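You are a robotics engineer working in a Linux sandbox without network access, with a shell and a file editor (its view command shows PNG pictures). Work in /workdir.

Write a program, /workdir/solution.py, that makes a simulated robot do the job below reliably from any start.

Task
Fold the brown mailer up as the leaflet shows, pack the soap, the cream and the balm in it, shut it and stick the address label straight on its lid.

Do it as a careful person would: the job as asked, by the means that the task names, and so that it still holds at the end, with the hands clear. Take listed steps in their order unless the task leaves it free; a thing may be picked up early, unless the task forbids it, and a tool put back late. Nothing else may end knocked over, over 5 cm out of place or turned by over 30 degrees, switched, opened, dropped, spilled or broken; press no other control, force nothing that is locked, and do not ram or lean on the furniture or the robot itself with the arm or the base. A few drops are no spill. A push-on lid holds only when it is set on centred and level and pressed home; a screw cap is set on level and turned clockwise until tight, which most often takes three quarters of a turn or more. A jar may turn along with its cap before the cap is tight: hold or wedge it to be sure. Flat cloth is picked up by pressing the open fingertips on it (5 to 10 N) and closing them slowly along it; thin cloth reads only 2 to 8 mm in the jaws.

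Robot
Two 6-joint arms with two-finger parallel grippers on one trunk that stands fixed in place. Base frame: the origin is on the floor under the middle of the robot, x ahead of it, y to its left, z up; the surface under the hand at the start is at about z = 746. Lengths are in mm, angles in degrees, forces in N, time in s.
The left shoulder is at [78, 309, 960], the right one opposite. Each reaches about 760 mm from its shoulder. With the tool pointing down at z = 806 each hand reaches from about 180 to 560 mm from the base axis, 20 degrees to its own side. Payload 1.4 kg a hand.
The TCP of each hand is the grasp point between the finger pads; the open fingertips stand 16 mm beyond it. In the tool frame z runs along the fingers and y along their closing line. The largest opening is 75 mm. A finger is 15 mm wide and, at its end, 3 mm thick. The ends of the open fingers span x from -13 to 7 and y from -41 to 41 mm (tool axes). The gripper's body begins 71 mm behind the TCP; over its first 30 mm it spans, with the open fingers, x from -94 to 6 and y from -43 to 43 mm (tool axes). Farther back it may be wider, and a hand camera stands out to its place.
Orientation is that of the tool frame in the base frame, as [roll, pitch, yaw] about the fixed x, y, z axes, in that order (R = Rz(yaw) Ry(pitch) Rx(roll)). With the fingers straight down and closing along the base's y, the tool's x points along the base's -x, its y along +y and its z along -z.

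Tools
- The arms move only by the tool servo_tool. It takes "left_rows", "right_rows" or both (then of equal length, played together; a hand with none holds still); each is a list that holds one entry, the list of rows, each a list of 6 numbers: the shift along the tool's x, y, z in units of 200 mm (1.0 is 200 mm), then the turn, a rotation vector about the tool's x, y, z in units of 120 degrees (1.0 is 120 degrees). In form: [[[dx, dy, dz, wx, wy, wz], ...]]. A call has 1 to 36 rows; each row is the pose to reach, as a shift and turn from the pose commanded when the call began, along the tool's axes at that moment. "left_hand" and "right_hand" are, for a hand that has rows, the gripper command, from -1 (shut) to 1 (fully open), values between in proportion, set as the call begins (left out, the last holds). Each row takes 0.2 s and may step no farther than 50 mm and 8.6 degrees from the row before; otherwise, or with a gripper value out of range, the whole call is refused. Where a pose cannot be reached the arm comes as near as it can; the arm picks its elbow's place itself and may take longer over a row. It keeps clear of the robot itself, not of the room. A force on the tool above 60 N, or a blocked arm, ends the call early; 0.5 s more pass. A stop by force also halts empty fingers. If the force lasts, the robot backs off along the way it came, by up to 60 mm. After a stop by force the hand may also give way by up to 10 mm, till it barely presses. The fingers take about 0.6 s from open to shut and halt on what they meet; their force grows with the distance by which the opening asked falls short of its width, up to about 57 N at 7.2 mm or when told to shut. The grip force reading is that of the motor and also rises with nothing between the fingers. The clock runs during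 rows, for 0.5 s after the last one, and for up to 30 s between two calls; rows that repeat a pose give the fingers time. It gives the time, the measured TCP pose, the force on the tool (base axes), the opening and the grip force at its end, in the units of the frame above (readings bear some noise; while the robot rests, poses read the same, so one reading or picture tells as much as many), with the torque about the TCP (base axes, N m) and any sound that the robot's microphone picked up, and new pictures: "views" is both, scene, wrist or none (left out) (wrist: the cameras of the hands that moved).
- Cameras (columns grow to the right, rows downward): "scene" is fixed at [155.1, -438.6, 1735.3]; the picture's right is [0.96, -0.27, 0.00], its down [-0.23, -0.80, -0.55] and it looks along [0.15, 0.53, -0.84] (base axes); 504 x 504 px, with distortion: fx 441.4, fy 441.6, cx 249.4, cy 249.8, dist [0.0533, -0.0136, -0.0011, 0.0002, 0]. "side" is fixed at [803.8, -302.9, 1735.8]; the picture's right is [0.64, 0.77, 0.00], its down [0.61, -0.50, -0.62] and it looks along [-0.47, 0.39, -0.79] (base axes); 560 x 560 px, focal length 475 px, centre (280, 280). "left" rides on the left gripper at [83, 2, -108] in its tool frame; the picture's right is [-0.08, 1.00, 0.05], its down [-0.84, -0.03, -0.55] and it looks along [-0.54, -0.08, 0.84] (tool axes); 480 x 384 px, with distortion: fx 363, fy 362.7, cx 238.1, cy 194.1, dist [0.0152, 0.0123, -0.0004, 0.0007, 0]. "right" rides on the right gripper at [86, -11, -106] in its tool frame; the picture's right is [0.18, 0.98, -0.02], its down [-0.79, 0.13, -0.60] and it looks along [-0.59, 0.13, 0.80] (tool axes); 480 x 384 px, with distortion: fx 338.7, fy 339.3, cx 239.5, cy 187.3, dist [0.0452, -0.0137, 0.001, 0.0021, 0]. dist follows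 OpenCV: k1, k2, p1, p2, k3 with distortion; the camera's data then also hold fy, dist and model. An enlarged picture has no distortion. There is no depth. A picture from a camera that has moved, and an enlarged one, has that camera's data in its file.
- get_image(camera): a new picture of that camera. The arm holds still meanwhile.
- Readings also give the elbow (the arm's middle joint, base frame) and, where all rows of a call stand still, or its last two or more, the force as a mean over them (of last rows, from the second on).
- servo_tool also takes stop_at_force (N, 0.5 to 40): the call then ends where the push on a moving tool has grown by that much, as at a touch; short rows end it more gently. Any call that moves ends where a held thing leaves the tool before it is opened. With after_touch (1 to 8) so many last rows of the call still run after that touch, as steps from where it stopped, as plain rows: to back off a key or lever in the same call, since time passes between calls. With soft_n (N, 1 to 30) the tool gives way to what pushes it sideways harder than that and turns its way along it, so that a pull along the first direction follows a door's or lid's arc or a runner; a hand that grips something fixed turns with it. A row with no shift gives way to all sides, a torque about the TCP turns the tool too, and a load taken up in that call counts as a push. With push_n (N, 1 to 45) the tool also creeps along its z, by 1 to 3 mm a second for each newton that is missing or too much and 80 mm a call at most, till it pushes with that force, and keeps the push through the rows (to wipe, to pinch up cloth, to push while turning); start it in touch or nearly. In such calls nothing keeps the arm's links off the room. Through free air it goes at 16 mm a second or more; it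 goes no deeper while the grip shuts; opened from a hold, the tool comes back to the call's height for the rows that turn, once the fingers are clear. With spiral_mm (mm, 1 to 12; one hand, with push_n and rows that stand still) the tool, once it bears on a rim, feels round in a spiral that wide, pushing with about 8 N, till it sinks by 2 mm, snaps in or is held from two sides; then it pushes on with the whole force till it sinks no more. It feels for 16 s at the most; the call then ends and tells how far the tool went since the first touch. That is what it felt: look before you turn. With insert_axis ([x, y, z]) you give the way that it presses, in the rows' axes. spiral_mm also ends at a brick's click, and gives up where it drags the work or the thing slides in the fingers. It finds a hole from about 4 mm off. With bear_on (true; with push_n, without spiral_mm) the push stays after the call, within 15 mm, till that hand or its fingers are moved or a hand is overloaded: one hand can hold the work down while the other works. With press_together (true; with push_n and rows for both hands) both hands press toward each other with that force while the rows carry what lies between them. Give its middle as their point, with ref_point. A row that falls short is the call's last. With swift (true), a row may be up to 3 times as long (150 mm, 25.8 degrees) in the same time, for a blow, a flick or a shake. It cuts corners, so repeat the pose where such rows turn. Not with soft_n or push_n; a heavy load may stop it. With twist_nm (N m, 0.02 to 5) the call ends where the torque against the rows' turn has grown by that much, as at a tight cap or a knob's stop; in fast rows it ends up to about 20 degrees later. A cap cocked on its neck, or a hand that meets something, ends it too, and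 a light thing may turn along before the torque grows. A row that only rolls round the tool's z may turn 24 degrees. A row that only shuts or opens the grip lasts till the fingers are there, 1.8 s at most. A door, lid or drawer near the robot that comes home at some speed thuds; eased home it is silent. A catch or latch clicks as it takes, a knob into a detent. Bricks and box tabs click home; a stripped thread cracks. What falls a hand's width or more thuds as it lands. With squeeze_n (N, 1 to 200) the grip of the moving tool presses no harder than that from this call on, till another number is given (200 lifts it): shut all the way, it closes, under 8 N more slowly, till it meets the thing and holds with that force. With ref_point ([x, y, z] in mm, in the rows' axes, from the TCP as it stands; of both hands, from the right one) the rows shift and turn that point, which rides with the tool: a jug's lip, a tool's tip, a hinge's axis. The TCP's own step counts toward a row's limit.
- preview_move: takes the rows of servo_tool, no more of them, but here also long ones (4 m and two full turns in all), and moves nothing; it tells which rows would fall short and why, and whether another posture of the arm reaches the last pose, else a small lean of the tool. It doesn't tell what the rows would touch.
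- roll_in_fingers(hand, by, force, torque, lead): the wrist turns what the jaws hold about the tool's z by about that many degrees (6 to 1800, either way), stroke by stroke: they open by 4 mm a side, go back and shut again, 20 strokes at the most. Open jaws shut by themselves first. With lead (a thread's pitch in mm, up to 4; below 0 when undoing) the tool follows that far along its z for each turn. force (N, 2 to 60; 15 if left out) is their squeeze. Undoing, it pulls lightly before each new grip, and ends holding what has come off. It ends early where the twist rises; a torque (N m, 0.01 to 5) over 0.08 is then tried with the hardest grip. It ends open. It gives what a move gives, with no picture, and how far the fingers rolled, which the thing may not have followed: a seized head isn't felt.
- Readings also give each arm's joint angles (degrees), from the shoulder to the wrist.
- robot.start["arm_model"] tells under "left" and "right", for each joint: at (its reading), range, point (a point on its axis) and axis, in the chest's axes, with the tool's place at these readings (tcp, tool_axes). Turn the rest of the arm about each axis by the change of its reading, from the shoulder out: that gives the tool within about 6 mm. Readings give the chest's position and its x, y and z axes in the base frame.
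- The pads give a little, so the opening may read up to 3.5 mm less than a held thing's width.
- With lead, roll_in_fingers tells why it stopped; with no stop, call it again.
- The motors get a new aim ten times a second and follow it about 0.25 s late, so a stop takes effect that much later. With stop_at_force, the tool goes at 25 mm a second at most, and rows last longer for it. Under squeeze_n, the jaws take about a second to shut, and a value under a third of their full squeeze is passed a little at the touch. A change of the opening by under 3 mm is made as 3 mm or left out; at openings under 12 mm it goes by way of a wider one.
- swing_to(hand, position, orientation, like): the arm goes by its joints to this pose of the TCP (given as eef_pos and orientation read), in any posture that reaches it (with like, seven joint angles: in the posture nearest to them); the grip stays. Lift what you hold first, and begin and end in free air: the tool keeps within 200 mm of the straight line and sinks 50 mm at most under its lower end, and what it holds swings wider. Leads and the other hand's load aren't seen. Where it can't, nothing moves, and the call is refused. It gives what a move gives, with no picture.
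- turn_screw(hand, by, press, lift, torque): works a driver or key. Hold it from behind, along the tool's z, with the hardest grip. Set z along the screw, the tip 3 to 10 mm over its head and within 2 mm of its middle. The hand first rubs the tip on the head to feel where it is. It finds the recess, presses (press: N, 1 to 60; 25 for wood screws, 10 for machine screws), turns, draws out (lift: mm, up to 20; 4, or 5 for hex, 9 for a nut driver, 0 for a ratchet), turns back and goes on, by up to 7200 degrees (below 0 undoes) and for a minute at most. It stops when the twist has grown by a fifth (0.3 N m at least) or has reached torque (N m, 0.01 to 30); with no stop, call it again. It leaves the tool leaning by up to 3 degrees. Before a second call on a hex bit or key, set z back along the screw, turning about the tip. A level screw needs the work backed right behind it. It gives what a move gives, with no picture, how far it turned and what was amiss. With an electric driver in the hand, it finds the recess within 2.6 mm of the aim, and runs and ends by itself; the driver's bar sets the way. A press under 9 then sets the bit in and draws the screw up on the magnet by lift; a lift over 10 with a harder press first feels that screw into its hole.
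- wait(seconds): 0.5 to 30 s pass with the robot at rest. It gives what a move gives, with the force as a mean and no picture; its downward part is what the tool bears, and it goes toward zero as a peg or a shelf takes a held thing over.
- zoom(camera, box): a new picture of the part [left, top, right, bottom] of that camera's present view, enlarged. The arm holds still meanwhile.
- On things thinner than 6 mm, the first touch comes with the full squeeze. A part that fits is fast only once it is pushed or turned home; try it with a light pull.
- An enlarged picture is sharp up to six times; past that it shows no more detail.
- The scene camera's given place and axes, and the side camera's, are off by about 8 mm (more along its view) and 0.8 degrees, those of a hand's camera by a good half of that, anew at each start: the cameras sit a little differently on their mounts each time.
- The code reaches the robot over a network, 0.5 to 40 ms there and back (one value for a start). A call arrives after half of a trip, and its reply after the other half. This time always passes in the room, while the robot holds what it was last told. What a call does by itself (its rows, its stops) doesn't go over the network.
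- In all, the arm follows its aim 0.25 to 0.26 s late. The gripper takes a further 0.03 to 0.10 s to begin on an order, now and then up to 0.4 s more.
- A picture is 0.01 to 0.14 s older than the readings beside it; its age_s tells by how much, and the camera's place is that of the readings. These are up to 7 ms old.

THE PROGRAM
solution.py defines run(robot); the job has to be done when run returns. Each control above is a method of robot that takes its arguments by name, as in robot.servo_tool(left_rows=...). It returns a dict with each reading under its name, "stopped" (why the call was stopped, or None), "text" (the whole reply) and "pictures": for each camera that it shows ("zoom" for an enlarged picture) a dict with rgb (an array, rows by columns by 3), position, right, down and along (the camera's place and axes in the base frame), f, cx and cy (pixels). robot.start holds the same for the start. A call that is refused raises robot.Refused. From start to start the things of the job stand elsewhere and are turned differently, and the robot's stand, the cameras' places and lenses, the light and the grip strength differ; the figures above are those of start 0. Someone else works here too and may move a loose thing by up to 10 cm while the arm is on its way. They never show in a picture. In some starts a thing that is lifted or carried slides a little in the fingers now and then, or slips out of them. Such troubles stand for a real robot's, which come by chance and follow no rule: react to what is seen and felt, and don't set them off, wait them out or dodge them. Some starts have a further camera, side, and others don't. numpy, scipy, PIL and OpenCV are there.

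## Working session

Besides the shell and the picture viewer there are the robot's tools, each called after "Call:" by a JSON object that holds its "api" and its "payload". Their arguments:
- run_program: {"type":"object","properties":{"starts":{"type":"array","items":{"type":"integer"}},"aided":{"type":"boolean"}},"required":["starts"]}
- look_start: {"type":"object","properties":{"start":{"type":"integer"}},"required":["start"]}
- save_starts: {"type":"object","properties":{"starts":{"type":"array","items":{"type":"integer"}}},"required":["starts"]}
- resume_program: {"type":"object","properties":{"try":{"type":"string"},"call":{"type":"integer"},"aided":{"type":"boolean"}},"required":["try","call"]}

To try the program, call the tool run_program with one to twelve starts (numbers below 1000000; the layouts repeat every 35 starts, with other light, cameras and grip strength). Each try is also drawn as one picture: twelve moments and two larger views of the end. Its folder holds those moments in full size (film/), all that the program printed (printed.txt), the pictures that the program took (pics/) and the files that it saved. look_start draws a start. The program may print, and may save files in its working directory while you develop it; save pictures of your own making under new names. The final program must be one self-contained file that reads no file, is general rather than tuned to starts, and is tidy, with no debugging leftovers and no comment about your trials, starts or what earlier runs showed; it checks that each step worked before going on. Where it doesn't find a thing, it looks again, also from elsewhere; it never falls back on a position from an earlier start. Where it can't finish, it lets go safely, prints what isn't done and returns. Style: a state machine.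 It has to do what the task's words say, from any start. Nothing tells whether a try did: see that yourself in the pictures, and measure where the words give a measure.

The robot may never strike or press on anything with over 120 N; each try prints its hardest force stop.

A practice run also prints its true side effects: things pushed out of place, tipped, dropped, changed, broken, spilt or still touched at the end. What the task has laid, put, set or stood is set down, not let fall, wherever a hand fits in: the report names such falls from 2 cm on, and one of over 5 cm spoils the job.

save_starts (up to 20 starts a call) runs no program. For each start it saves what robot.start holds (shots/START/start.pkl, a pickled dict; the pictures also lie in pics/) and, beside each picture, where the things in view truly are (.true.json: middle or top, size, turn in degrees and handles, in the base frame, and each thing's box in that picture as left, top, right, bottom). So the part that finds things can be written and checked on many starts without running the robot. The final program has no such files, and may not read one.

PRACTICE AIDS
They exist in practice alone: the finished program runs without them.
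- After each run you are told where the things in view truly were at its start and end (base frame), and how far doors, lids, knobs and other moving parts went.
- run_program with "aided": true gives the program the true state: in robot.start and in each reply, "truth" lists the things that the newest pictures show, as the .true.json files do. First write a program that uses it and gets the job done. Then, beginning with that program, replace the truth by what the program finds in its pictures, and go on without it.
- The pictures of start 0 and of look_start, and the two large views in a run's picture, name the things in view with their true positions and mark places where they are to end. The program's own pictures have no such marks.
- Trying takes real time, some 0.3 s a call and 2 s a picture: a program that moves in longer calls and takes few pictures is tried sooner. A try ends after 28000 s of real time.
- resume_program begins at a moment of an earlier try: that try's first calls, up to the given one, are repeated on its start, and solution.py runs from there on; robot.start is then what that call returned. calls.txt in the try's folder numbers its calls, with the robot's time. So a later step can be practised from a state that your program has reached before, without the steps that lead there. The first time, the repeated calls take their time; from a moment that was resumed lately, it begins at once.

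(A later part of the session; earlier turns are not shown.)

```bash
cd /workdir && grep -h -A3 "lid raised" runs/0[89]*/notes.txt runs/10*/notes.txt | cut -c1-170 | head -24; python3 - <<'E'
import glob,re
for f in sorted(glob.glob('/workdir/runs/09[389]_*/notes.txt')+glob.glob('/workdir/runs/102*/notes.txt')):
    T=open(f).read(); G=re.findall(r'look \[([^\]]*)\] (\d+)%[^\n]*\n[^\n]*glance',T)
    if G: print(f[-13:-10],' '.join('(%s)%s'%(','.join('%d'%round(float(v)) for v in a.split()),s) for a,s in G[:6]),'F'*len(re.findall(r'FAILURE[^\n]*state_lid',T)),end=' | ')
E
cat > /tmp/t2.py <<'E'
import sys,json; sys.path.insert(0,'/workdir/tools')
from ctx import ctx
g,job=ctx('099_start210/ck_638.pkl','Job'); globals().update(g)
print(); print(job.place[:2,3],job.burdens['right'].grip)
R=job.arms['right']; length=job.burdens['right'].grip[2]
for grip,tilt in (((1,0),55),((1,20),55),((1,30),45),((1,40),55),((1,-20),55),((-1,0),55)):
    R.goal=job.at_lid(*grip,tilt,length-3,18); out=[]
    for a in (0,0.5,1,2):
        pin,=job.plan('left',[job.on_top(44,14+5*a)],lambda t:2*t[:,2,2]+t[:,0,0]/2+a*t[:,1,2])
        out.append(lean_of(pin)+' '+' '.join(why(job,'left',pin,job.angles).split(']')[1].split()[:8]).replace('margin','m').replace('plate','p').replace('table','t'))
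    print(grip,tilt,'Rplate %.0f'%plate_gap(R,R.posture(R.goal)[0],0),' | '.join(out))
E
python3 /tmp/t2.py; for n in 274 275 279; do python3 tools/picmap.py 121_start$n 530 590 | grep -o "_left [0-9]*:s[0-9.]* [0-9]*:s[0-9.]* [0-9]*:s[0-9.]* [0-9]*:s[0-9.]* [0-9]*:s[0-9.]*" | tail -1; done; grep -h -A26 "    def route" src/*.py | tail -22
```

```text
[598 1117s] lid raised l at [ 76.6  66.9 174.7] err [ 1.4  2.9 -6. ] F [-3.8 -0.8  0.2] w 0.00 TRUE Llid wing=86 Rinner=86 Rtop=94 box[420, 43, 753] yaw2 tilt0 lid=-16 tu
[607 1138s] == CHECKPOINT tuck TRUE box[418, 41, 753] yaw0 tilt0
[611 1142s] look [ 0.3 -0.3 -1.9] 82%/3  lid -4(99)   2s
[611 1142s] == CHECKPOINT lid TRUE lid=-1
--
[667 1250s] lid raised l at [ 78.6  67.5 174. ] err [ 0.4  3.5 -8.1] F [-5.4 -0.5 -1.3] w 0.00 TRUE Llid wing=85 box[443, -23, 753] yaw-4 tilt0 lid=-18 tuck flap=46
[676 1272s] == CHECKPOINT tuck TRUE box[441, -23, 753] yaw-5 tilt0
[680 1275s] look [ 0.6  1.3 -0.6] 82%/3  lid -5(99) WRONG Ltop 90/77 WRONG Linner 90/102 OFF [2.9 2.  0.7] 2s
[680 1275s] == CHECKPOINT lid TRUE lid=-4 tuck flap=49
--
[491 970s] lid raised l at [ 76.   67.2 173.2] err [-0.5  3.2 -9.9] F [-2.5 -1.7 -0.3] w 0.00 TRUE box[405, 40, 750] yaw-1 tilt1 lid=-16 tuck flap=46
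[500 996s] == CHECKPOINT tuck TRUE box[405, 40, 749] yaw-1 tilt0
[504 999s] look [ 0.4  0.3 -0.1] 83%/3  lid -2(99)   2s
[504 999s] == CHECKPOINT lid TRUE lid=-2 tuck flap=49
--
[518 971s] lid raised l at [107.5  69.5 164.7] err [ -3.    5.5 -11.6] F [-5.8  0.8 -2. ] w 0.00 TRUE box[352, 23, 752] yaw0 tilt0 lid=-32 tuck flap=33
[526 992s] == CHECKPOINT reopen TRUE 
[530 995s] look [ 1.2  1.1 -0.2] 87%/3  lid -6(99)   2s
[530 995s] choose left (20,) [1.7]
208 (4,2,0)77 (-5,2,0)70 (-2,2,0)72  | 210 (0,0,0)80 (0,0,0)66 (-1,0,0)69  | 211 (3,1,0)45 (-2,-2,-1)45 (-8,8,-7)80  | 212 (2,0,1)75 (0,0,0)67 (0,0,0)65  | 214 (-4,2,-3)70 (0,-1,0)69 (1,2,0)58  | 215 (2,0,1)69 (0,0,0)62 (3,1,0)63 (4,1,0)65 (4,1,0)73  | 216 (0,0,0)76 (0,0,0)62 (0,0,0)74  | 217 (7,-3,2)79 (1,-1,0)74 (3,0,0)68 (4,2,0)76 (6,3,0)78 (7,3,0)75  | 218 (2,0,1)73 (-1,0,0)59 (1,4,-1)64 (2,2,-1)74  | 219 (2,2,1)74 (1,2,0)62 (0,3,0)56 (0,3,0)59  | 220 (12,2,-7)54 (3,1,-1)64 (1,-1,-1)65  | 221 (1,0,-1)82 (-7,1,0)15 (-8,1,1)14 F | 222 (0,0,0)78 (-1,3,0)62 (1,-1,-1)73  | 223 (1,1,0)74 (0,0,0)70 (1,1,0)70 (2,1,-1)66  | 224 (1,1,1)77 (0,0,0)76 (0,0,0)70 (0,1,0)72  | 225 (0,0,0)77 (-1,0,0)70 (1,0,-1)73  | 226 (0,1,0)77 (0,-1,0)78 (0,0,0)74 (2,1,0)78  | 227 (-3,1,-2)75 (-1,0,0)66 (7,3,-4)61 (6,4,0)66  | 228 (0,2,-1)77 (-6,4,0)75 (2,2,0)77  | 229 (7,4,-2)76 (-6,6,0)71 (2,4,0)77  | 231 (0,0,1)79 (0,0,0)71 (0,-2,0)64  | 206 (1,0,1)76 (0,1,0)66 (-1,-1,0)72 (-1,-1,0)64  | 210 (0,0,0)78 (1,1,0)59 (-2,0,-1)60  | 221 (0,0,0)77 (-3,1,0)64 (0,-2,0)70  | 225 (0,1,0)77 (0,-1,0)71 (0,0,0)69  | 230 (3,1,2)72 (-2,2,0)56 (2,4,-1)66  | 232 (0,0,1)77 (-1,-1,0)80 (0,0,0)71 (0,1,0)72 (0,0,0)74  | 233 (2,4,0)73 (-10,7,0)70 (0,3,0)81 (-5,1,0)77  | 234 (0,-2,1)72 (-2,2,0)64 (1,0,1)51 (3,-3,0)65  | 235 (1,2,1)79 (-1,1,0)76 (0,2,0)69  | 236 (1,0,1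)77 (0,0,0)78 (1,0,0)82  | 
[407.4  10. ] ((1, 20), np.int64(55), np.float64(95.38493799627963))
_left 544:s4.5 545:s3.0 546:s2.4 547:s5.0 548:s1.2
_left 535:s3.3 536:s2.9 537:s2.5 538:s5.0 539:s1.3
_left 549:s3.9 550:s2.9 551:s2.1 552:s4.8 553:s1.1

        def spare(poses):
            away = np.array([np.linalg.norm(poses[:, :3, 3] - p[:3, 3], axis=1) for p in (start, target)])
            need = np.minimum(12.0, np.min(ends[:, None] + 0.1 * np.maximum(away - 60, 0)[..., None], 0))
            return (self.room(hand, poses, opening) - need).min(-1)

        for height, back in ((0, 0), (50, 0), (100, 0), (0, 70), (160, 0), (130, 70), (220, 0), (200, 100), (280, 0)):
            exits = [backed(p, back) for p in (start, target)]
            over = [shifted(p, EZ * max(0, height - apply(p, TIP)[2])) for p in exits]
            stops = [start, *(self.within_reach(hand, p) for p in (exits[0], *over, exits[1])), target]
            path = [p for a, b in zip(stops, stops[1:]) if np.abs(gap(a, b)).max() > 0.05
                    for p in self.rig.sweep(hand, a, b)] or [target]
            fine = np.array([blend(a, b, s) for a, b in zip([start] + path, path) for s in (0.25, 0.5, 0.75, 1)])
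            if spare(fine).min() >= 0:
                return path
        corners = search_way(*arm.posture([start, target])[0], lambda q: spare(arm.poses(q)) >= 0)
        note("search", hand, corners is not None and len(corners), ends.min(1), ends.argmin(1))  # TRACE
        if corners is None:
            raise Failure(f"there is no free way for the {hand} hand")
        path = [start]
        for a, b in zip(corners, corners[1:]):
            leg = arm.poses(joint_line(a, b))Traceback (most recent call last):
  File "/tmp/t2.py", line 7, in <module>
    R.goal=job.at_lid(*grip,tilt,length-3,18); out=[]
    ^^^^^^
AttributeError: property 'goal' of 'Arm' object has no setter
```

```bash
cd /workdir && grep -h -A3 "    def goal" src/*.py; sed -i 's/R.goal=job.at_lid(\*grip,tilt,length-3,18); out=\[\]/R.wanted=R.q=R.posture(job.at_lid(*grip,tilt,length-3,18))[0]; out=[]/' /tmp/t2.py; cat >> /tmp/t2.py <<'E'
for run,n in (('121_start280',613),('121_start285',600)):
    d=json.load(open(f'/workdir/runs/{run}/pics/{n}_left.json')); d['rgb']=cv2.imread(f'/workdir/runs/{run}/pics/{n}_left.png')[...,::-1].copy()
    v=View(d); print(run,[(int(cv2.contourArea(h)),h.mean(0).astype(int).tolist()) for h in white_patches(v,job.arms['left'].tint,3)][:8])
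E
python3 /tmp/t2.py; grep -h "label plan\|held label" runs/09[389]_*/notes.txt | cut -d']' -f2- | cut -c1-36 | tr '\n' ';' | sed 's/label plan/\n/g; s/held label//g; s/array//g' | sort | tr '\n' ' '
```

```text
    def goal(self):
        return self.true_pose(self.wanted, self.way[0])

    def eye(self, errors=None):

[407.4  10. ] ((1, 20), np.int64(55), np.float64(95.38493799627963))
(1, 0) 55 Rplate 35 -180/0/-163 m 17 p 168 t 85 mate 33 | 89/22/-163 m 41 p 169 t 81 mate 38 | 84/33/161 m 43 p 172 t 81 mate 36 | 81/44/161 m 46 p 177 t 78 mate 53
(1, 20) 55 Rplate 41 179/11/-145 m 39 p 150 t 85 mate 51 | 89/22/-163 m 41 p 169 t 81 mate 36 | 89/22/-163 m 41 p 169 t 81 mate 36 | 81/44/143 m 46 p 189 t 79 mate 33
(1, 30) 45 Rplate 74 179/11/-163 m 37 p 140 t 85 mate 33 | 119/11/-145 m 41 p 166 t 84 mate 42 | 89/22/-145 m 43 p 182 t 79 mate 41 | 84/33/-145 m 47 p 189 t 75 mate 42
(1, 40) 55 Rplate 175 119/11/179 m 36 p 152 t 84 mate 189 | 119/11/179 m 36 p 152 t 84 mate 190 | 105/33/179 m 64 p 141 t 81 mate 225 | 97/44/179 m 51 p 146 t 78 mate 239
(1, -20) 55 Rplate 33 -180/0/179 m 13 p 166 t 85 mate 37 | 89/22/161 m 38 p 168 t 83 mate 53 | 89/22/161 m 39 p 168 t 83 mate 54 | 97/44/179 m 51 p 146 t 78 mate 48
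(-1, 0) 55 Rplate 33 119/11/161 m 35 p 157 t 85 mate 50 | 119/11/179 m 36 p 152 t 84 mate 32 | 105/33/179 m 64 p 141 t 81 mate 45 | 97/44/179 m 51 p 146 t 78 mate 56
121_start280 [(663, [268, 60]), (340, [267, 105]), (243, [210, 124])]
121_start285 []
   (-1, -10) 50 60 0 0.30;  (([-0.6, -1. , -3.4;   (-1, -10) 50 60 0 0.37;  (([ 4. ,  3.6, -5.7;   (-1, -10) 50 60 30 3.09;   (-1, -10) 50 60 30 3.14;   (-1, 0) 45 55 30 3.32;   (-1, 0) 45 60 0 0.39;  (([ 3.6, -2.1, -3. ;   (-1, 0) 45 60 0 0.46;  (([ 1.1, -1.7, -3.6;   (-1, 0) 45 60 0 0.46;  (([ 2.7, -0.2, -1. ;   (-1, 0) 45 60 0 0.48;  (([ 2.8, -4. ,  0.8;   (-1, 0) 45 60 30 3.20;   (-1, 0) 45 60 30 3.30;   (-1, 0) 50 55 0 0.39;  (([ 3.7, -1.4, -2.8;   (-1, 0) 50 55 30 3.20;   (-1, 10) 50 60 0 0.29;  (([ 9.3,  2.4, -4.8;   (-1, 10) 50 60 30 3.10;   (-1, 10) 60 60 30 3.01;   (-1, 20) 55 60 0 0.14;  (([ 0.7,  0.5, -3.3;   (-1, 20) 55 60 45 3.09;   (1, -10) 60 55 0 0.12;  (([ 3.7, -2.3, -3.2;   (1, 0) 30 55 0 5.67;  (([ 8.7,  0.6, -1.5;   (1, 0) 40 60 0 0.90;   (1, 0) 60 55 0 0.50;  (([ 1. ,  1.6, -2.5;   (1, 10) 40 55 0 1.29;  (([ 0.8, -1.1, -4. ;   (1, 10) 55 60 0 0.24;  (([ 7.5,  3. , -4.2;   (1, 10) 60 55 0 0.12;  (([ 1.7,  2.9, -3.4;   (1, 20) 40 55 0 0.68;  (([-0.8,  0.9, -2.1;  (1, 20) 40 55 0 0.74;  (([ 0.5,  1.9, -3.6;   (1, 20) 40 55 0 0.75;  (([-1.5,  1.7, -1.8;   (1, 20) 40 55 0 0.89;  (([ 0.2,  0.9, -2.3;   (1, 20) 40 60 0 0.68;  (([ 7.9,  1.3, -3.4;   (1, 20) 45 55 0 0.53;  (([ 2.3,  1.3, -4.3;   (1, 20) 45 55 0 0.60;  (([2. , 2. , 0.4]),;   (1, 20) 50 55 0 0.44;  (([-20.2,   2.8,  -;   (1, 20) 50 55 0 0.44;  (([-7.7, -2.1, -6.4;   (1, 20) 60 55 0 0.13;  (([ 1.5, -0.2, -4.8;   (1, 20) 60 55 0 0.15;  None;  None;   (1, 20) 60 55 0 0.21;  (([ 3.3,  3.2, -4.1;   (1, 20) 60 55 0 0.23;  (([ 4.1,  2.8, -2.4;   (1, 40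) 40 55 0 1.22;  (([ 5.6, -0.1, -2.3;   (1, 40) 40 55 15 3.85;  
```

```bash
cd /workdir && grep -n "glance(" src/*.py | cut -c1-110; python3 - <<'E'
def sub(f,a,b):
    s=open(f).read(); assert s.count(a)==1,(f,a); open(f,'w').write(s.replace(a,b))
# label
sub('src/m_label.py','''        if self.arms["right"].opening < 0.05:
            del self.burdens["right"]
            raise Failure("the label is neither seen nor felt in the fingers")
        return np.eye(4)
''','''        # A drooping label is not always made out, and is too thin to be felt. The look at the lid will tell.
        return np.eye(4)
''')
sub('src/m_label.py','''        del self.burdens["right"]
        pin, = self.plan("left", [self.on_top(44, 14)], lambda t: 2 * t[:, 2, 2] + t[:, 0, 0] / 2)
        self.go("left", shifted(pin, 20 * EZ), 0, [pin], 40)
        self.rig.press("left", -7 * EZ)
''','''        self.pin_label()
        del self.burdens["right"]
''')
sub('src/m_label.py','''    def stick_label(self):
''','''    def pin_label(self):
        """Press the far end on with the left fingertips. An arm that is stopped tries again, farther from the other."""
        for v, room, scale in ((14, 50, 60), (20, 70, 20), (28, 100, 10)):
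            stop = self.on_top(44, v)

            def liking(turns):
                apart = self.apart("left", *body_spheres(self.arms["left"], stop.poses(turns), 0)[:2])
                return 2 * turns[:, 2, 2] + turns[:, 0, 0] / 2 + np.maximum(room - apart, 0) / scale

            try:
                pin, = self.plan("left", [stop], liking, turns=LEANINGS[LEANINGS[:, 2, 2] < -0.7])
                self.go("left", shifted(pin, 20 * EZ), 0, [pin], 40)
                self.rig.press("left", -7 * EZ)
                return
            except Failure as trouble:
                print(f"pinning the label: {trouble}")
                self.lift_off("left")
                self.park("left")
        raise Failure("the label cannot be pinned")

    def stick_label(self):
''')
sub('src/f_moves.py','''            theirs = self.arms[other(hand)]
            there, their_radii, _ = body_spheres(theirs, theirs.goal, theirs.opening)
            big, bigger = radii > 3, their_radii > 3
            apart = sphere_gap(centres[:, big], radii[big], there[bigger], their_radii[bigger])
            lack = np.maximum(lack, (40 - apart) / 26)
        cost[near] = np.maximum(cost[near], lack)
        return np.maximum(cost, 0)
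''','''            lack = np.maximum(lack, (40 - self.apart(hand, centres, radii)) / 26)
        cost[near] = np.maximum(cost[near], lack)
        return np.maximum(cost, 0)

    def apart(self, hand, centres, radii):
        """Per set of this arm's spheres, the gap to the other arm."""
        theirs = self.arms[other(hand)]
        there, their_radii, _ = body_spheres(theirs, theirs.goal, theirs.opening)
        big, bigger = radii > 3, their_radii > 3
        return sphere_gap(centres[:, big], radii[big], there[bigger], their_radii[bigger])
''')
# lid
sub('src/k_lid.py','''        def check_curl(tuck, lid):
''','''        def check_place(tuck, lid):
            """Follow a small slip of the box, and give its length along the box's axis."""
            before, self.place = self.place, (self.glance(hand, {"tuck": tuck, "lid": lid}) or self).place
            if steps_between(before, self.place, 24, 12) > 1:
                raise Failure("the box has slid away under the fingers")
            return gap(before, self.place)[0] * before[:3, 0]

        def check_curl(tuck, lid):
''')
sub('src/k_lid.py','''            self.place = (self.glance(hand, {"tuck": 102, "lid": ajar + 4}) or self).place
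''','''            check_place(102, ajar + 4)
''')
sub('src/k_lid.py','''                    before, self.place = self.place, (self.glance(hand, {"tuck": tuck, "lid": lid - 4}) or self).place
                    self.plant(mate, gap(before, self.place)[0] * before[:3, 0])
''','''                    self.plant(mate, check_place(tuck, lid - 4))
''')
import glob
f=[f for f in glob.glob('src/*.py') if 'def glance' in open(f).read()][0]
sub(f,'''        return seen if seen.share() > 0.5 else None
''','''        if seen.share() < 0.3:
            raise Failure("the mailer is not where the fingers are")
        return seen if seen.share() > 0.5 else None
''')
sub('src/n_job.py','''    def state_lid(self):
''','''    def lid_hangs(self):
        """Whether the lid leans in too far to be taken. After a failed attempt it has to stand straighter."""
        return self.angles["lid"] > (1 + 3 * max(self.visits["reopen",], 1) if self.visits["lid",] > 1 else 14)

    def state_lid(self):
''')
sub('src/n_job.py','(self.angles["lid"] > 14 or steps','(self.lid_hangs() or steps')
sub('src/n_job.py','        if self.angles["lid"] > 14:\n','        if self.lid_hangs():\n')
E
cat > /tmp/t3.py <<'E'
import sys,json; sys.path.insert(0,'/workdir/tools')
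from ctx import ctx
g,job=ctx('099_start210/ck_638.pkl','Job'); globals().update(g)
R=job.arms['right']; length=job.burdens['right'].grip[2]; out=[]
def go(h,p,grip,then,speed): out.append(lean_of(then[0])+' '+' '.join(why(job,'left',then[0],job.angles).split(']')[1].split()[6:8])); raise Failure('')
job.go=go; job.lift_off=job.park=lambda *a:0; g['print']=lambda *a:0
for grip,tilt in (((1,0),55),((1,20),55),((1,30),45),((1,-10),55),((-1,0),60)):
    R.wanted=R.q=R.posture(job.at_lid(*grip,tilt,length-3,18))[0]; out.clear(); t=time.time()
    try: job.pin_label()
    except Failure: print(grip,tilt,' | '.join(out),'%.1fs'%(time.time()-t))
g,job=ctx('099_start210/ck_581.pkl','Job'); globals().update(g)
job.place=placed(441,54,2); job.angles['lid']=9; lab=placed(410,-227,-30,FEEDER_HEIGHT)
job.obstacles={'feeder':Block(lab@frame(p=(28,0,-40)),vec(58,60,37)),'label':Block(lab,LABEL)}
def go2(h,p,grip=None,then=(),speed=0):
    a=job.arms[h]; job.route(h,p,0); a.wanted=a.q=a.posture((list(then) or [p])[-1])[0]
job.go=go2; job.shove=job.rig.press=job.rig.line=job.rig.call=lambda *a,**k:0
for h in HANDS: job.arms[h].wanted=job.arms[h].q=job.arms[h].posture(job.rest_pose(h))[0]; job.arms[h].opening=0
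job.hold("right", -15, [4 - WIDTH], 30, [{"lid": a} for a in np.linspace(0, 9, 4)], height=HEIGHT + THICK); job.raise_lid('left'); print('\n'.join(DEV['notes']))
E
python3 /tmp/t3.py & tools/mm 3 32; wait
```

```text
src/g_sight.py:292:    def glance(self, hand, changes):
src/k_lid.py:194:                seen = self.glance(hand, {"tuck": tuck, "lid": lid})
src/k_lid.py:217:            self.place = (self.glance(hand, {"tuck": 102, "lid": ajar + 4}) or self).place
src/k_lid.py:222:                    before, self.place = self.place, (self.glance(hand, {"tuck": tuck, "lid":
(1, 0) 55 -180/0/-145 mate 48 | -180/0/-109 mate 71 | 81/44/125 mate 78 0.9s
(1, 20) 55 179/11/-145 mate 51 | 89/22/-127 mate 64 | 84/33/107 mate 67 0.5s
(1, 30) 45 179/11/-145 mate 44 | 179/11/-145 mate 45 | 179/11/-145 mate 45 0.7s
(1, -10) 55 59/11/179 mate 50 | 59/22/-163 mate 72 | 59/22/-127 mate 77 0.6s
(-1, 0) 60 119/11/161 mate 55 | 59/11/161 mate 74 | 63/33/179 mate 76 0.6s
[581 0s] hold right -15 -94.30 30 -127/33/180 0.26 lead 9.68 across -92.00
[581 0s] plan left ['128/77/-126', '128/77/-126', '128/77/-126', '128/77/-126', '128/77/-126', '128/77/-126', '128/77/-126', '128/77/-126'] [0. 0. 0. 0. 0. 0. 0. 0.]
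[581 0s] lid raised l at [ 17.   63.9 172.5] err [0.4 0.8 0. ] F [-0.8 -0.7 -0.9] w 0 TRUE 
 wing right : q[ 21 33 101 12 34 -50] margin 32 plate 226 table 91 mate 116 lid 1 boxes [37, 92, 142, 30, 21, 485]
3 [ 26.4 380. 95. ] -> rub 
32 [ 3.5 445. -60. ] -> rub 
```

```bash
cd /workdir && python3 - <<'E'
def sub(f,a,b):
    s=open(f).read(); assert s.count(a)==1,(f,a); open(f,'w').write(s.replace(a,b))
sub('src/m_label.py','for v, room, scale in ((14, 50, 60), (20, 70, 20), (28, 100, 10)):','for v, aside, room, scale in ((14, 0, 50, 60), (20, 0.7, 70, 20), (28, 1.5, 100, 10)):')
sub('src/m_label.py','return 2 * turns[:, 2, 2] + turns[:, 0, 0] / 2 + np','return turns[:, :, 2] @ (0, aside, 2) + turns[:, 0, 0] / 2 + np')
E
python3 /tmp/t3.py | head -5; python3 tools/final.py && cp solution.py final_122.py && rm -rf src_122 && cp -r src src_122
```

```text
(1, 0) 55 -180/0/-145 mate 48 | 84/33/125 mate 75 | 81/44/125 mate 78 0.5s
(1, 20) 55 179/11/-145 mate 51 | 89/22/-127 mate 64 | 84/33/107 mate 67 0.4s
(1, 30) 45 179/11/-145 mate 44 | 179/11/-145 mate 45 | 84/33/107 mate 45 0.4s
(1, -10) 55 59/11/179 mate 50 | 84/33/143 mate 73 | 81/44/125 mate 79 0.3s
(-1, 0) 60 119/11/161 mate 55 | 89/22/161 mate 73 | 64/44/161 mate 77 0.3s
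3181 lines; longest 139 over 130: 10
```

Call:
{"api": "run_program", "payload": {"starts": [286,287,288,289,290,291,292,293,294,295,296,297]}}

```text
start 286: the program ran to its end; ended at 1111 s after 569 calls; force stops 0; side effects: none; picture: runs/122_start286/film.png
truly, at the start (base frame, mm): brown mailer middle [447.0, 0.0, 745.0], turned -82.0 degrees; soap middle [569.0, 359.0, 758.0], turned 129.0 degrees; brown mailer inside top [451.0, 0.0, 746.0], turned -82.0 degrees; cream middle [650.0, 372.0, 758.0], turned -35.0 degrees; balm middle [702.0, 407.0, 758.0], turned -22.0 degrees; address label middle [470.0, -373.0, 818.0], turned -108.0 degrees; label feeder middle [495.0, -381.0, 781.0], turned -108.0 degrees; teal t-shirt middle [398.0, -611.0, 780.0], its own corners (two of the hem, then the upper outer ends) [[390.0, -690.0, 745.0], [386.0, -616.0, 745.0], [495.0, -570.0, 744.0], [311.0, -658.0, 744.0]], the middle of its top edge [418.0, -529.0, 748.0], 19% lying open; brown mailer right inner wall middle [474.0, -197.0, 745.0], turned to 0.0 degrees (shut 90.0, open 0.0); right drawer of the table middle [458.0, -319.0, 648.0], slid to 40.2 (shut 0.0, open 310.0); brown mailer right front ear middle [377.0, -131.0, 745.0], turned to -0.0 degrees (shut 90.0, open 0.0); brown mailer right wall top middle [469.0, -163.0, 745.0], turned to 0.0 degrees (shut 90.0, open 0.0); brown mailer right outer wall middle [464.0, -129.0, 745.0], turned to -0.0 degrees (shut 90.0, open 0.0); washcloth middle [609.0, -590.0, 765.0], its own corners [[594.0, -637.0, 746.0], [673.0, -556.0, 746.0], [576.0, -567.0, 782.0], [510.0, -652.0, 746.0]], 28% lying open
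truly, at the end (base frame, mm): brown mailer middle [398.0, 11.0, 745.0], turned -90.0 degrees; soap middle [390.0, 13.0, 774.0], turned 91.0 degrees; brown mailer inside top [402.0, 11.0, 746.0], turned -90.0 degrees; cream middle [418.0, 11.0, 755.0], turned -89.0 degrees; balm middle [377.0, 12.0, 755.0], turned -90.0 degrees; address label middle [399.0, 13.0, 808.0], turned -90.0 degrees; teal t-shirt middle [398.0, -611.0, 780.0], its own corners (two of the hem, then the upper outer ends) [[390.0, -690.0, 745.0], [386.0, -616.0, 745.0], [495.0, -570.0, 744.0], [311.0, -658.0, 744.0]], the middle of its top edge [418.0, -529.0, 748.0], 19% lying open; label feeder middle [495.0, -381.0, 781.0], turned -108.0 degrees; brown mailer left wall top middle [399.0, 106.0, 808.0], turned to 89.2 degrees (shut 90.0, open 0.0); brown mailer left front ear middle [367.0, 106.0, 775.0], turned to 89.5 degrees (shut 90.0, open 0.0); brown mailer left outer wall middle [399.0, 109.0, 776.0], turned to 89.6 degrees (shut 90.0, open 0.0); brown mailer left inner wall middle [399.0, 102.0, 777.0], turned to 90.2 degrees (shut 90.0, open 0.0); right drawer of the table middle [458.0, -319.0, 648.0], slid to 40.2 (shut 0.0, open 310.0); brown mailer left lid wing middle [400.0, 96.0, 782.0], turned to 95.0 degrees (shut 90.0, open 0.0); brown mailer right wall top middle [398.0, -84.0, 808.0], turned to 90.5 degrees (shut 90.0, open 0.0); brown mailer left back ear middle [430.0, 106.0, 774.0], turned to 89.5 degrees (shut 90.0, open 0.0)
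truly, parts that move: brown mailer right inner wall turns from 90 (shut) to 0 (open) degrees: 0 at the start, -0.3 to 110.4 on the way, 88.8 at the end; right drawer of the table slides from 0 (shut) to 310 (open) mm: 40.2 at the start, 40.2 to 40.2 on the way, 40.2 at the end; brown mailer right front ear turns from 90 (shut) to 0 (open) degrees: -0 at the start, -48.8 to 159.6 on the way, 89.5 at the end; brown mailer right wall top turns from 90 (shut) to 0 (open) degrees: 0 at the start, 0 to 98.8 on the way, 90.5 at the end; brown mailer right outer wall turns from 90 (shut) to 0 (open) degrees: -0 at the start, -0.4 to 90.5 on the way, 89.6 at the end; brown mailer left inner wall turns from 90 (shut) to 0 (open) degrees: 0 at the start, 0 to 106.7 on the way, 90.2 at the end; brown mailer left wall top turns from 90 (shut) to 0 (open) degrees: 0 at the start, 0 to 98.2 on the way, 89.2 at the end; brown mailer left front ear turns from 90 (shut) to 0 (open) degrees: -0 at the start, -48.8 to 165.6 on the way, 89.5 at the end
The mailer is packed, shut and labelled.

start 287: the program ran to its end; ended at 1155 s after 601 calls; force stops 0; side effects: none; picture: runs/122_start287/film.png
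truly, at the start (base frame, mm): brown mailer middle [338.0, -87.0, 744.0], turned -82.0 degrees; soap middle [574.0, 406.0, 758.0], turned 59.0 degrees; brown mailer inside top [342.0, -87.0, 745.0], turned -82.0 degrees; cream middle [481.0, 402.0, 757.0], turned 84.0 degrees; balm middle [409.0, 370.0, 758.0], turned 106.0 degrees; address label middle [435.0, -372.0, 817.0], turned -70.0 degrees; brown mailer front wall middle [251.0, -99.0, 744.0], turned to 0.0 degrees (shut 90.0, open 0.0); brown mailer left front ear middle [236.0, 20.0, 744.0], turned to -0.0 degrees (shut 90.0, open 0.0); brown mailer left outer wall middle [321.0, 41.0, 744.0], turned to -0.0 degrees (shut 90.0, open 0.0); brown mailer left wall top middle [316.0, 76.0, 744.0], turned to 0.0 degrees (shut 90.0, open 0.0); brown mailer back wall middle [426.0, -76.0, 744.0], turned to -0.0 degrees (shut 90.0, open 0.0); brown mailer left back ear middle [408.0, 43.0, 744.0], turned to 0.0 degrees (shut 90.0, open 0.0); brown mailer left inner wall middle [312.0, 110.0, 744.0], turned to 0.0 degrees (shut 90.0, open 0.0); brown mailer right front ear middle [269.0, -218.0, 744.0], turned to -0.0 degrees (shut 90.0, open 0.0); brown mailer right outer wall middle [356.0, -216.0, 744.0], turned to -0.0 degrees (shut 90.0, open 0.0); brown mailer right wall top middle [361.0, -251.0, 744.0], turned to 0.0 degrees (shut 90.0, open 0.0)
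truly, at the end (base frame, mm): brown mailer middle [437.0, 7.0, 744.0], turned -63.0 degrees; soap middle [424.0, -2.0, 774.0], turned -59.0 degrees; brown mailer inside top [440.0, 9.0, 745.0], turned -63.0 degrees; cream middle [447.0, 16.0, 754.0], turned -59.0 degrees; balm middle [416.0, -7.0, 755.0], turned 119.0 degrees; address label middle [436.0, 10.0, 807.0], turned -63.0 degrees; label feeder middle [459.0, -363.0, 780.0], turned -70.0 degrees; teal t-shirt middle [387.0, -606.0, 779.0], its own corners (two of the hem, then the upper outer ends) [[393.0, -685.0, 744.0], [376.0, -613.0, 744.0], [476.0, -549.0, 743.0], [309.0, -666.0, 743.0]], the middle of its top edge [393.0, -521.0, 747.0], 19% lying open; order board middle [489.0, 405.0, 745.0], turned -75.0 degrees; right drawer of the table middle [438.0, -304.0, 647.0], slid to 0.0 (shut 0.0, open 310.0); brown mailer left wall top middle [393.0, 92.0, 807.0], turned to 90.0 degrees (shut 90.0, open 0.0); washcloth middle [592.0, -550.0, 764.0], its own corners [[585.0, -598.0, 745.0], [649.0, -505.0, 745.0], [556.0, -532.0, 781.0], [505.0, -627.0, 745.0]], 28% lying open; brown mailer left outer wall middle [392.0, 95.0, 775.0], turned to 89.6 degrees (shut 90.0, open 0.0); brown mailer left back ear middle [421.0, 106.0, 773.0], turned to 89.5 degrees (shut 90.0, open 0.0); brown mailer left front ear middle [365.0, 77.0, 774.0], turned to 89.5 degrees (shut 90.0, open 0.0); brown mailer left inner wall middle [395.0, 88.0, 776.0], turned to 89.3 degrees (shut 90.0, open 0.0)
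truly, parts that move: brown mailer front wall turns from 90 (shut) to 0 (open) degrees: 0 at the start, -0.3 to 151.2 on the way, 89.4 at the end; brown mailer left front ear turns from 90 (shut) to 0 (open) degrees: -0 at the start, -39.1 to 163.3 on the way, 89.5 at the end; brown mailer left outer wall turns from 90 (shut) to 0 (open) degrees: -0 at the start, -0 to 90.6 on the way, 89.6 at the end; brown mailer left wall top turns from 90 (shut) to 0 (open) degrees: 0 at the start, 0 to 93.1 on the way, 90 at the end; brown mailer back wall turns from 90 (shut) to 0 (open) degrees: -0 at the start, -0.3 to 151.1 on the way, 91 at the end; brown mailer left back ear turns from 90 (shut) to 0 (open) degrees: 0 at the start, -39.6 to 160.2 on the way, 89.5 at the end; brown mailer left inner wall turns from 90 (shut) to 0 (open) degrees: 0 at the start, 0 to 113.4 on the way, 89.3 at the end; brown mailer right front ear turns from 90 (shut) to 0 (open) degrees: -0 at the start, -39.1 to 165.4 on the way, 89.5 at the end
The mailer is packed, shut and labelled.

start 288: the program ran to its end; ended at 1144 s after 582 calls; force stops 0; side effects: none; picture: runs/122_start288/film.png
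truly, at the start (base frame, mm): brown mailer middle [409.0, -53.0, 744.0], turned -147.0 degrees; soap middle [398.0, 415.0, 758.0], turned -61.0 degrees; brown mailer inside top [411.0, -56.0, 745.0], turned -147.0 degrees; cream middle [438.0, 340.0, 756.0], turned 11.0 degrees; balm middle [492.0, 249.0, 757.0], turned 167.0 degrees; address label middle [342.0, -453.0, 817.0], turned -77.0 degrees; order board middle [455.0, 339.0, 745.0], turned 25.0 degrees; brown mailer right wall top middle [270.0, -142.0, 744.0], turned to 0.0 degrees (shut 90.0, open 0.0); brown mailer right outer wall middle [300.0, -123.0, 744.0], turned to -0.0 degrees (shut 90.0, open 0.0); brown mailer right front ear middle [261.0, -45.0, 744.0], turned to -0.0 degrees (shut 90.0, open 0.0); brown mailer right inner wall middle [242.0, -160.0, 744.0], turned to 0.0 degrees (shut 90.0, open 0.0); brown mailer left front ear middle [463.0, 85.0, 744.0], turned to -0.0 degrees (shut 90.0, open 0.0); brown mailer right back ear middle [355.0, -190.0, 744.0], turned to 0.0 degrees (shut 90.0, open 0.0); brown mailer front wall middle [362.0, 21.0, 744.0], turned to 0.0 degrees (shut 90.0, open 0.0); left drawer of the table middle [378.0, 209.0, 647.0], slid to 49.8 (shut 0.0, open 310.0); brown mailer back wall middle [457.0, -127.0, 744.0], turned to -0.0 degrees (shut 90.0, open 0.0)
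truly, at the end (base frame, mm): brown mailer middle [406.0, 16.0, 744.0], turned -57.0 degrees; soap middle [394.0, 8.0, 774.0], turned -57.0 degrees; brown mailer inside top [409.0, 18.0, 745.0], turned -57.0 degrees; cream middle [419.0, 27.0, 754.0], turned -55.0 degrees; balm middle [388.0, 4.0, 755.0], turned 124.0 degrees; address label middle [407.0, 18.0, 806.0], turned -57.0 degrees; label feeder middle [367.0, -447.0, 780.0], turned -77.0 degrees; order board middle [455.0, 339.0, 745.0], turned 25.0 degrees; teal t-shirt middle [302.0, -684.0, 779.0], its own corners (two of the hem, then the upper outer ends) [[297.0, -763.0, 744.0], [290.0, -689.0, 744.0], [398.0, -640.0, 743.0], [217.0, -733.0, 743.0]], the middle of its top edge [320.0, -601.0, 747.0], 19% lying open; right drawer of the table middle [395.0, -392.0, 647.0], slid to 0.0 (shut 0.0, open 310.0); brown mailer left wall top middle [354.0, 95.0, 807.0], turned to 91.4 degrees (shut 90.0, open 0.0); brown mailer left back ear middle [380.0, 112.0, 773.0], turned to 89.5 degrees (shut 90.0, open 0.0); brown mailer left outer wall middle [352.0, 98.0, 775.0], turned to 89.6 degrees (shut 90.0, open 0.0); brown mailer left inner wall middle [356.0, 92.0, 776.0], turned to 88.0 degrees (shut 90.0, open 0.0); brown mailer left lid wing middle [360.0, 87.0, 781.0], turned to 94.8 degrees (shut 90.0, open 0.0); brown mailer left front ear middle [327.0, 78.0, 774.0], turned to 89.5 degrees (shut 90.0, open 0.0)
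truly, parts that move: brown mailer right wall top turns from 90 (shut) to 0 (open) degrees: 0 at the start, 0 to 98.9 on the way, 91.6 at the end; brown mailer right outer wall turns from 90 (shut) to 0 (open) degrees: -0 at the start, -0.1 to 90.6 on the way, 89.6 at the end; brown mailer right front ear turns from 90 (shut) to 0 (open) degrees: -0 at the start, -26 to 162.1 on the way, 89.5 at the end; brown mailer right inner wall turns from 90 (shut) to 0 (open) degrees: 0 at the start, -0.3 to 104.8 on the way, 87.8 at the end; brown mailer left front ear turns from 90 (shut) to 0 (open) degrees: -0 at the start, -26 to 164.5 on the way, 89.5 at the end; brown mailer right back ear turns from 90 (shut) to 0 (open) degrees: 0 at the start, -32.6 to 165.7 on the way, 89.5 at the end; brown mailer front wall turns from 90 (shut) to 0 (open) degrees: 0 at the start, 0 to 147.7 on the way, 89.3 at the end; left drawer of the table slides from 0 (shut) to 310 (open) mm: 49.8 at the start, 49.8 to 49.8 on the way, 49.8 at the end
The mailer is packed, shut and labelled.

start 289: the program ran to its end; ended at 1135 s after 579 calls; force stops 0; side effects: none; picture: runs/122_start289/film.png
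truly, at the start (base frame, mm): brown mailer middle [346.0, -138.0, 741.0], turned -103.0 degrees; soap middle [507.0, 378.0, 755.0], turned 142.0 degrees; brown mailer inside top [350.0, -138.0, 743.0], turned -103.0 degrees; cream middle [496.0, 276.0, 755.0], turned -72.0 degrees; balm middle [528.0, 192.0, 755.0], turned 170.0 degrees; address label middle [367.0, -465.0, 815.0], turned -87.0 degrees; brown mailer front wall middle [261.0, -118.0, 741.0], turned to 0.0 degrees (shut 90.0, open 0.0); brown mailer right front ear middle [235.0, -235.0, 741.0], turned to -0.0 degrees (shut 90.0, open 0.0); brown mailer right outer wall middle [317.0, -264.0, 741.0], turned to -0.0 degrees (shut 90.0, open 0.0); brown mailer back wall middle [432.0, -157.0, 741.0], turned to -0.0 degrees (shut 90.0, open 0.0); brown mailer left front ear middle [289.0, -1.0, 741.0], turned to -0.0 degrees (shut 90.0, open 0.0); brown mailer left outer wall middle [376.0, -11.0, 741.0], turned to -0.0 degrees (shut 90.0, open 0.0); brown mailer right wall top middle [309.0, -298.0, 741.0], turned to 0.0 degrees (shut 90.0, open 0.0); brown mailer right back ear middle [404.0, -274.0, 741.0], turned to 0.0 degrees (shut 90.0, open 0.0); brown mailer left wall top middle [383.0, 23.0, 741.0], turned to 0.0 degrees (shut 90.0, open 0.0); brown mailer left back ear middle [458.0, -40.0, 741.0], turned to 0.0 degrees (shut 90.0, open 0.0)
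truly, at the end (base frame, mm): brown mailer middle [404.0, 14.0, 741.0], turned -64.0 degrees; soap middle [401.0, 11.0, 771.0], turned 116.0 degrees; brown mailer inside top [408.0, 16.0, 743.0], turned -64.0 degrees; cream middle [422.0, 20.0, 752.0], turned -67.0 degrees; balm middle [384.0, 3.0, 752.0], turned 116.0 degrees; address label middle [408.0, 16.0, 804.0], turned -64.0 degrees; label feeder middle [393.0, -464.0, 777.0], turned -87.0 degrees; teal t-shirt middle [278.0, -693.0, 777.0], its own corners (two of the hem, then the upper outer ends) [[268.0, -771.0, 742.0], [265.0, -698.0, 741.0], [376.0, -655.0, 741.0], [189.0, -736.0, 741.0]], the middle of its top edge [301.0, -611.0, 745.0], 19% lying open; order board middle [509.0, 279.0, 743.0], turned 3.0 degrees; brown mailer left wall top middle [362.0, 100.0, 805.0], turned to 88.5 degrees (shut 90.0, open 0.0); brown mailer left outer wall middle [361.0, 103.0, 773.0], turned to 89.6 degrees (shut 90.0, open 0.0); brown mailer left back ear middle [390.0, 113.0, 771.0], turned to 89.5 degrees (shut 90.0, open 0.0); brown mailer left inner wall middle [364.0, 96.0, 774.0], turned to 90.8 degrees (shut 90.0, open 0.0); brown mailer left front ear middle [334.0, 85.0, 772.0], turned to 89.5 degrees (shut 90.0, open 0.0); brown mailer left lid wing middle [368.0, 90.0, 779.0], turned to 96.2 degrees (shut 90.0, open 0.0); washcloth middle [490.0, -679.0, 762.0], its own corners [[473.0, -726.0, 743.0], [555.0, -647.0, 743.0], [458.0, -655.0, 779.0], [389.0, -737.0, 743.0]], 28% lying open
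truly, parts that move: brown mailer front wall turns from 90 (shut) to 0 (open) degrees: 0 at the start, 0 to 148.2 on the way, 89.3 at the end; brown mailer right front ear turns from 90 (shut) to 0 (open) degrees: -0 at the start, -27.8 to 165.8 on the way, 89.5 at the end; brown mailer right outer wall turns from 90 (shut) to 0 (open) degrees: -0 at the start, -0.1 to 90.5 on the way, 89.6 at the end; brown mailer back wall turns from 90 (shut) to 0 (open) degrees: -0 at the start, -0.3 to 149.5 on the way, 91.1 at the end; brown mailer left front ear turns from 90 (shut) to 0 (open) degrees: -0 at the start, -27.8 to 166.4 on the way, 89.5 at the end; brown mailer left outer wall turns from 90 (shut) to 0 (open) degrees: -0 at the start, -0 to 90.6 on the way, 89.6 at the end; brown mailer right wall top turns from 90 (shut) to 0 (open) degrees: 0 at the start, 0 to 99.1 on the way, 91.1 at the end; brown mailer right back ear turns from 90 (shut) to 0 (open) degrees: 0 at the start, -33.3 to 159 on the way, 89.5 at the end
The mailer is packed, shut and labelled.

start 290: the program ran to its end; ended at 1186 s after 634 calls; force stops 0; side effects: none; picture: runs/122_start290/film.png
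truly, at the start (base frame, mm): brown mailer middle [422.0, -1.0, 751.0], turned -112.0 degrees; soap middle [493.0, 435.0, 766.0], turned 11.0 degrees; brown mailer inside top [425.0, -3.0, 753.0], turned -112.0 degrees; cream middle [423.0, 391.0, 766.0], turned 89.0 degrees; balm middle [370.0, 365.0, 765.0], turned 113.0 degrees; address label middle [482.0, -319.0, 825.0], turned -103.0 degrees; brown mailer right front ear middle [297.0, -80.0, 751.0], turned to -0.0 degrees (shut 90.0, open 0.0); brown mailer front wall middle [340.0, 31.0, 751.0], turned to 0.0 degrees (shut 90.0, open 0.0); brown mailer right outer wall middle [373.0, -122.0, 751.0], turned to -0.0 degrees (shut 90.0, open 0.0); order board middle [419.0, 405.0, 753.0], turned -60.0 degrees; brown mailer right wall top middle [360.0, -154.0, 751.0], turned to 0.0 degrees (shut 90.0, open 0.0); brown mailer right inner wall middle [348.0, -186.0, 751.0], turned to 0.0 degrees (shut 90.0, open 0.0); brown mailer left front ear middle [386.0, 142.0, 751.0], turned to -0.0 degrees (shut 90.0, open 0.0); brown mailer left inner wall middle [496.0, 184.0, 751.0], turned to 0.0 degrees (shut 90.0, open 0.0); brown mailer right back ear middle [458.0, -145.0, 751.0], turned to 0.0 degrees (shut 90.0, open 0.0); brown mailer left wall top middle [483.0, 152.0, 751.0], turned to 0.0 degrees (shut 90.0, open 0.0)
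truly, at the end (base frame, mm): brown mailer middle [432.0, 19.0, 751.0], turned -94.0 degrees; soap middle [429.0, 24.0, 781.0], turned -94.0 degrees; cream middle [451.0, 24.0, 763.0], turned -95.0 degrees; balm middle [409.0, 33.0, 762.0], turned 86.0 degrees; address label middle [430.0, 20.0, 815.0], turned -94.0 degrees; order board middle [419.0, 405.0, 753.0], turned -60.0 degrees; teal t-shirt middle [446.0, -582.0, 787.0], its own corners (two of the hem, then the upper outer ends) [[451.0, -661.0, 752.0], [435.0, -589.0, 751.0], [535.0, -526.0, 751.0], [367.0, -641.0, 751.0]], the middle of its top edge [453.0, -497.0, 755.0], 19% lying open; label feeder middle [507.0, -325.0, 787.0], turned -103.0 degrees; brown mailer left front ear middle [407.0, 116.0, 782.0], turned to 90.0 degrees (shut 90.0, open 0.0); brown mailer left wall top middle [439.0, 114.0, 815.0], turned to 82.7 degrees (shut 90.0, open 0.0); brown mailer left outer wall middle [439.0, 117.0, 783.0], turned to 89.6 degrees (shut 90.0, open 0.0); brown mailer left inner wall middle [438.0, 110.0, 784.0], turned to 96.6 degrees (shut 90.0, open 0.0); brown mailer left lid wing middle [439.0, 103.0, 791.0], turned to 95.8 degrees (shut 90.0, open 0.0); brown mailer left back ear middle [470.0, 112.0, 781.0], turned to 89.8 degrees (shut 90.0, open 0.0); brown mailer right wall top middle [425.0, -76.0, 815.0], turned to 81.2 degrees (shut 90.0, open 0.0); brown mailer right front ear middle [393.0, -74.0, 782.0], turned to 89.6 degrees (shut 90.0, open 0.0)
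truly, parts that move: brown mailer right front ear turns from 90 (shut) to 0 (open) degrees: -0 at the start, -18.5 to 165.5 on the way, 89.6 at the end; brown mailer front wall turns from 90 (shut) to 0 (open) degrees: 0 at the start, 0 to 145.4 on the way, 89.6 at the end; brown mailer right outer wall turns from 90 (shut) to 0 (open) degrees: -0 at the start, -0.2 to 90.4 on the way, 89.6 at the end; brown mailer right wall top turns from 90 (shut) to 0 (open) degrees: 0 at the start, 0 to 98.5 on the way, 81.2 at the end; brown mailer right inner wall turns from 90 (shut) to 0 (open) degrees: 0 at the start, -0.4 to 110.4 on the way, 98.1 at the end; brown mailer left front ear turns from 90 (shut) to 0 (open) degrees: -0 at the start, -18.5 to 163.6 on the way, 90 at the end; brown mailer left inner wall turns from 90 (shut) to 0 (open) degrees: 0 at the start, 0 to 107.6 on the way, 96.6 at the end; brown mailer right back ear turns from 90 (shut) to 0 (open) degrees: 0 at the start, -20.5 to 154.8 on the way, 89.5 at the end
pick cream: the cream has been moved
The mailer is packed, shut and labelled.

start 291: the program ran to its end; ended at 1164 s after 598 calls; force stops 0; side effects: none; picture: runs/122_start291/film.png
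truly, at the start (base frame, mm): brown mailer middle [422.0, 157.0, 752.0], turned -119.0 degrees; soap middle [383.0, 454.0, 765.0], turned 90.0 degrees; brown mailer inside top [426.0, 155.0, 753.0], turned -119.0 degrees; cream middle [475.0, 484.0, 766.0], turned -91.0 degrees; balm middle [542.0, 491.0, 765.0], turned 98.0 degrees; address label middle [353.0, -322.0, 825.0], turned -90.0 degrees; brown mailer right front ear middle [288.0, 94.0, 752.0], turned to -0.0 degrees (shut 90.0, open 0.0); brown mailer right inner wall middle [325.0, -17.0, 752.0], turned to 0.0 degrees (shut 90.0, open 0.0); brown mailer right wall top middle [342.0, 13.0, 752.0], turned to 0.0 degrees (shut 90.0, open 0.0); brown mailer right outer wall middle [359.0, 43.0, 752.0], turned to -0.0 degrees (shut 90.0, open 0.0); brown mailer right back ear middle [439.0, 10.0, 752.0], turned to 0.0 degrees (shut 90.0, open 0.0); brown mailer front wall middle [346.0, 199.0, 752.0], turned to 0.0 degrees (shut 90.0, open 0.0); brown mailer back wall middle [499.0, 113.0, 752.0], turned to -0.0 degrees (shut 90.0, open 0.0); brown mailer right lid wing middle [521.0, -25.0, 752.0], turned to 0.0 degrees (shut 90.0, open 0.0); order board middle [461.0, 479.0, 753.0], turned 114.0 degrees; brown mailer left front ear middle [405.0, 304.0, 752.0], turned to -0.0 degrees (shut 90.0, open 0.0)
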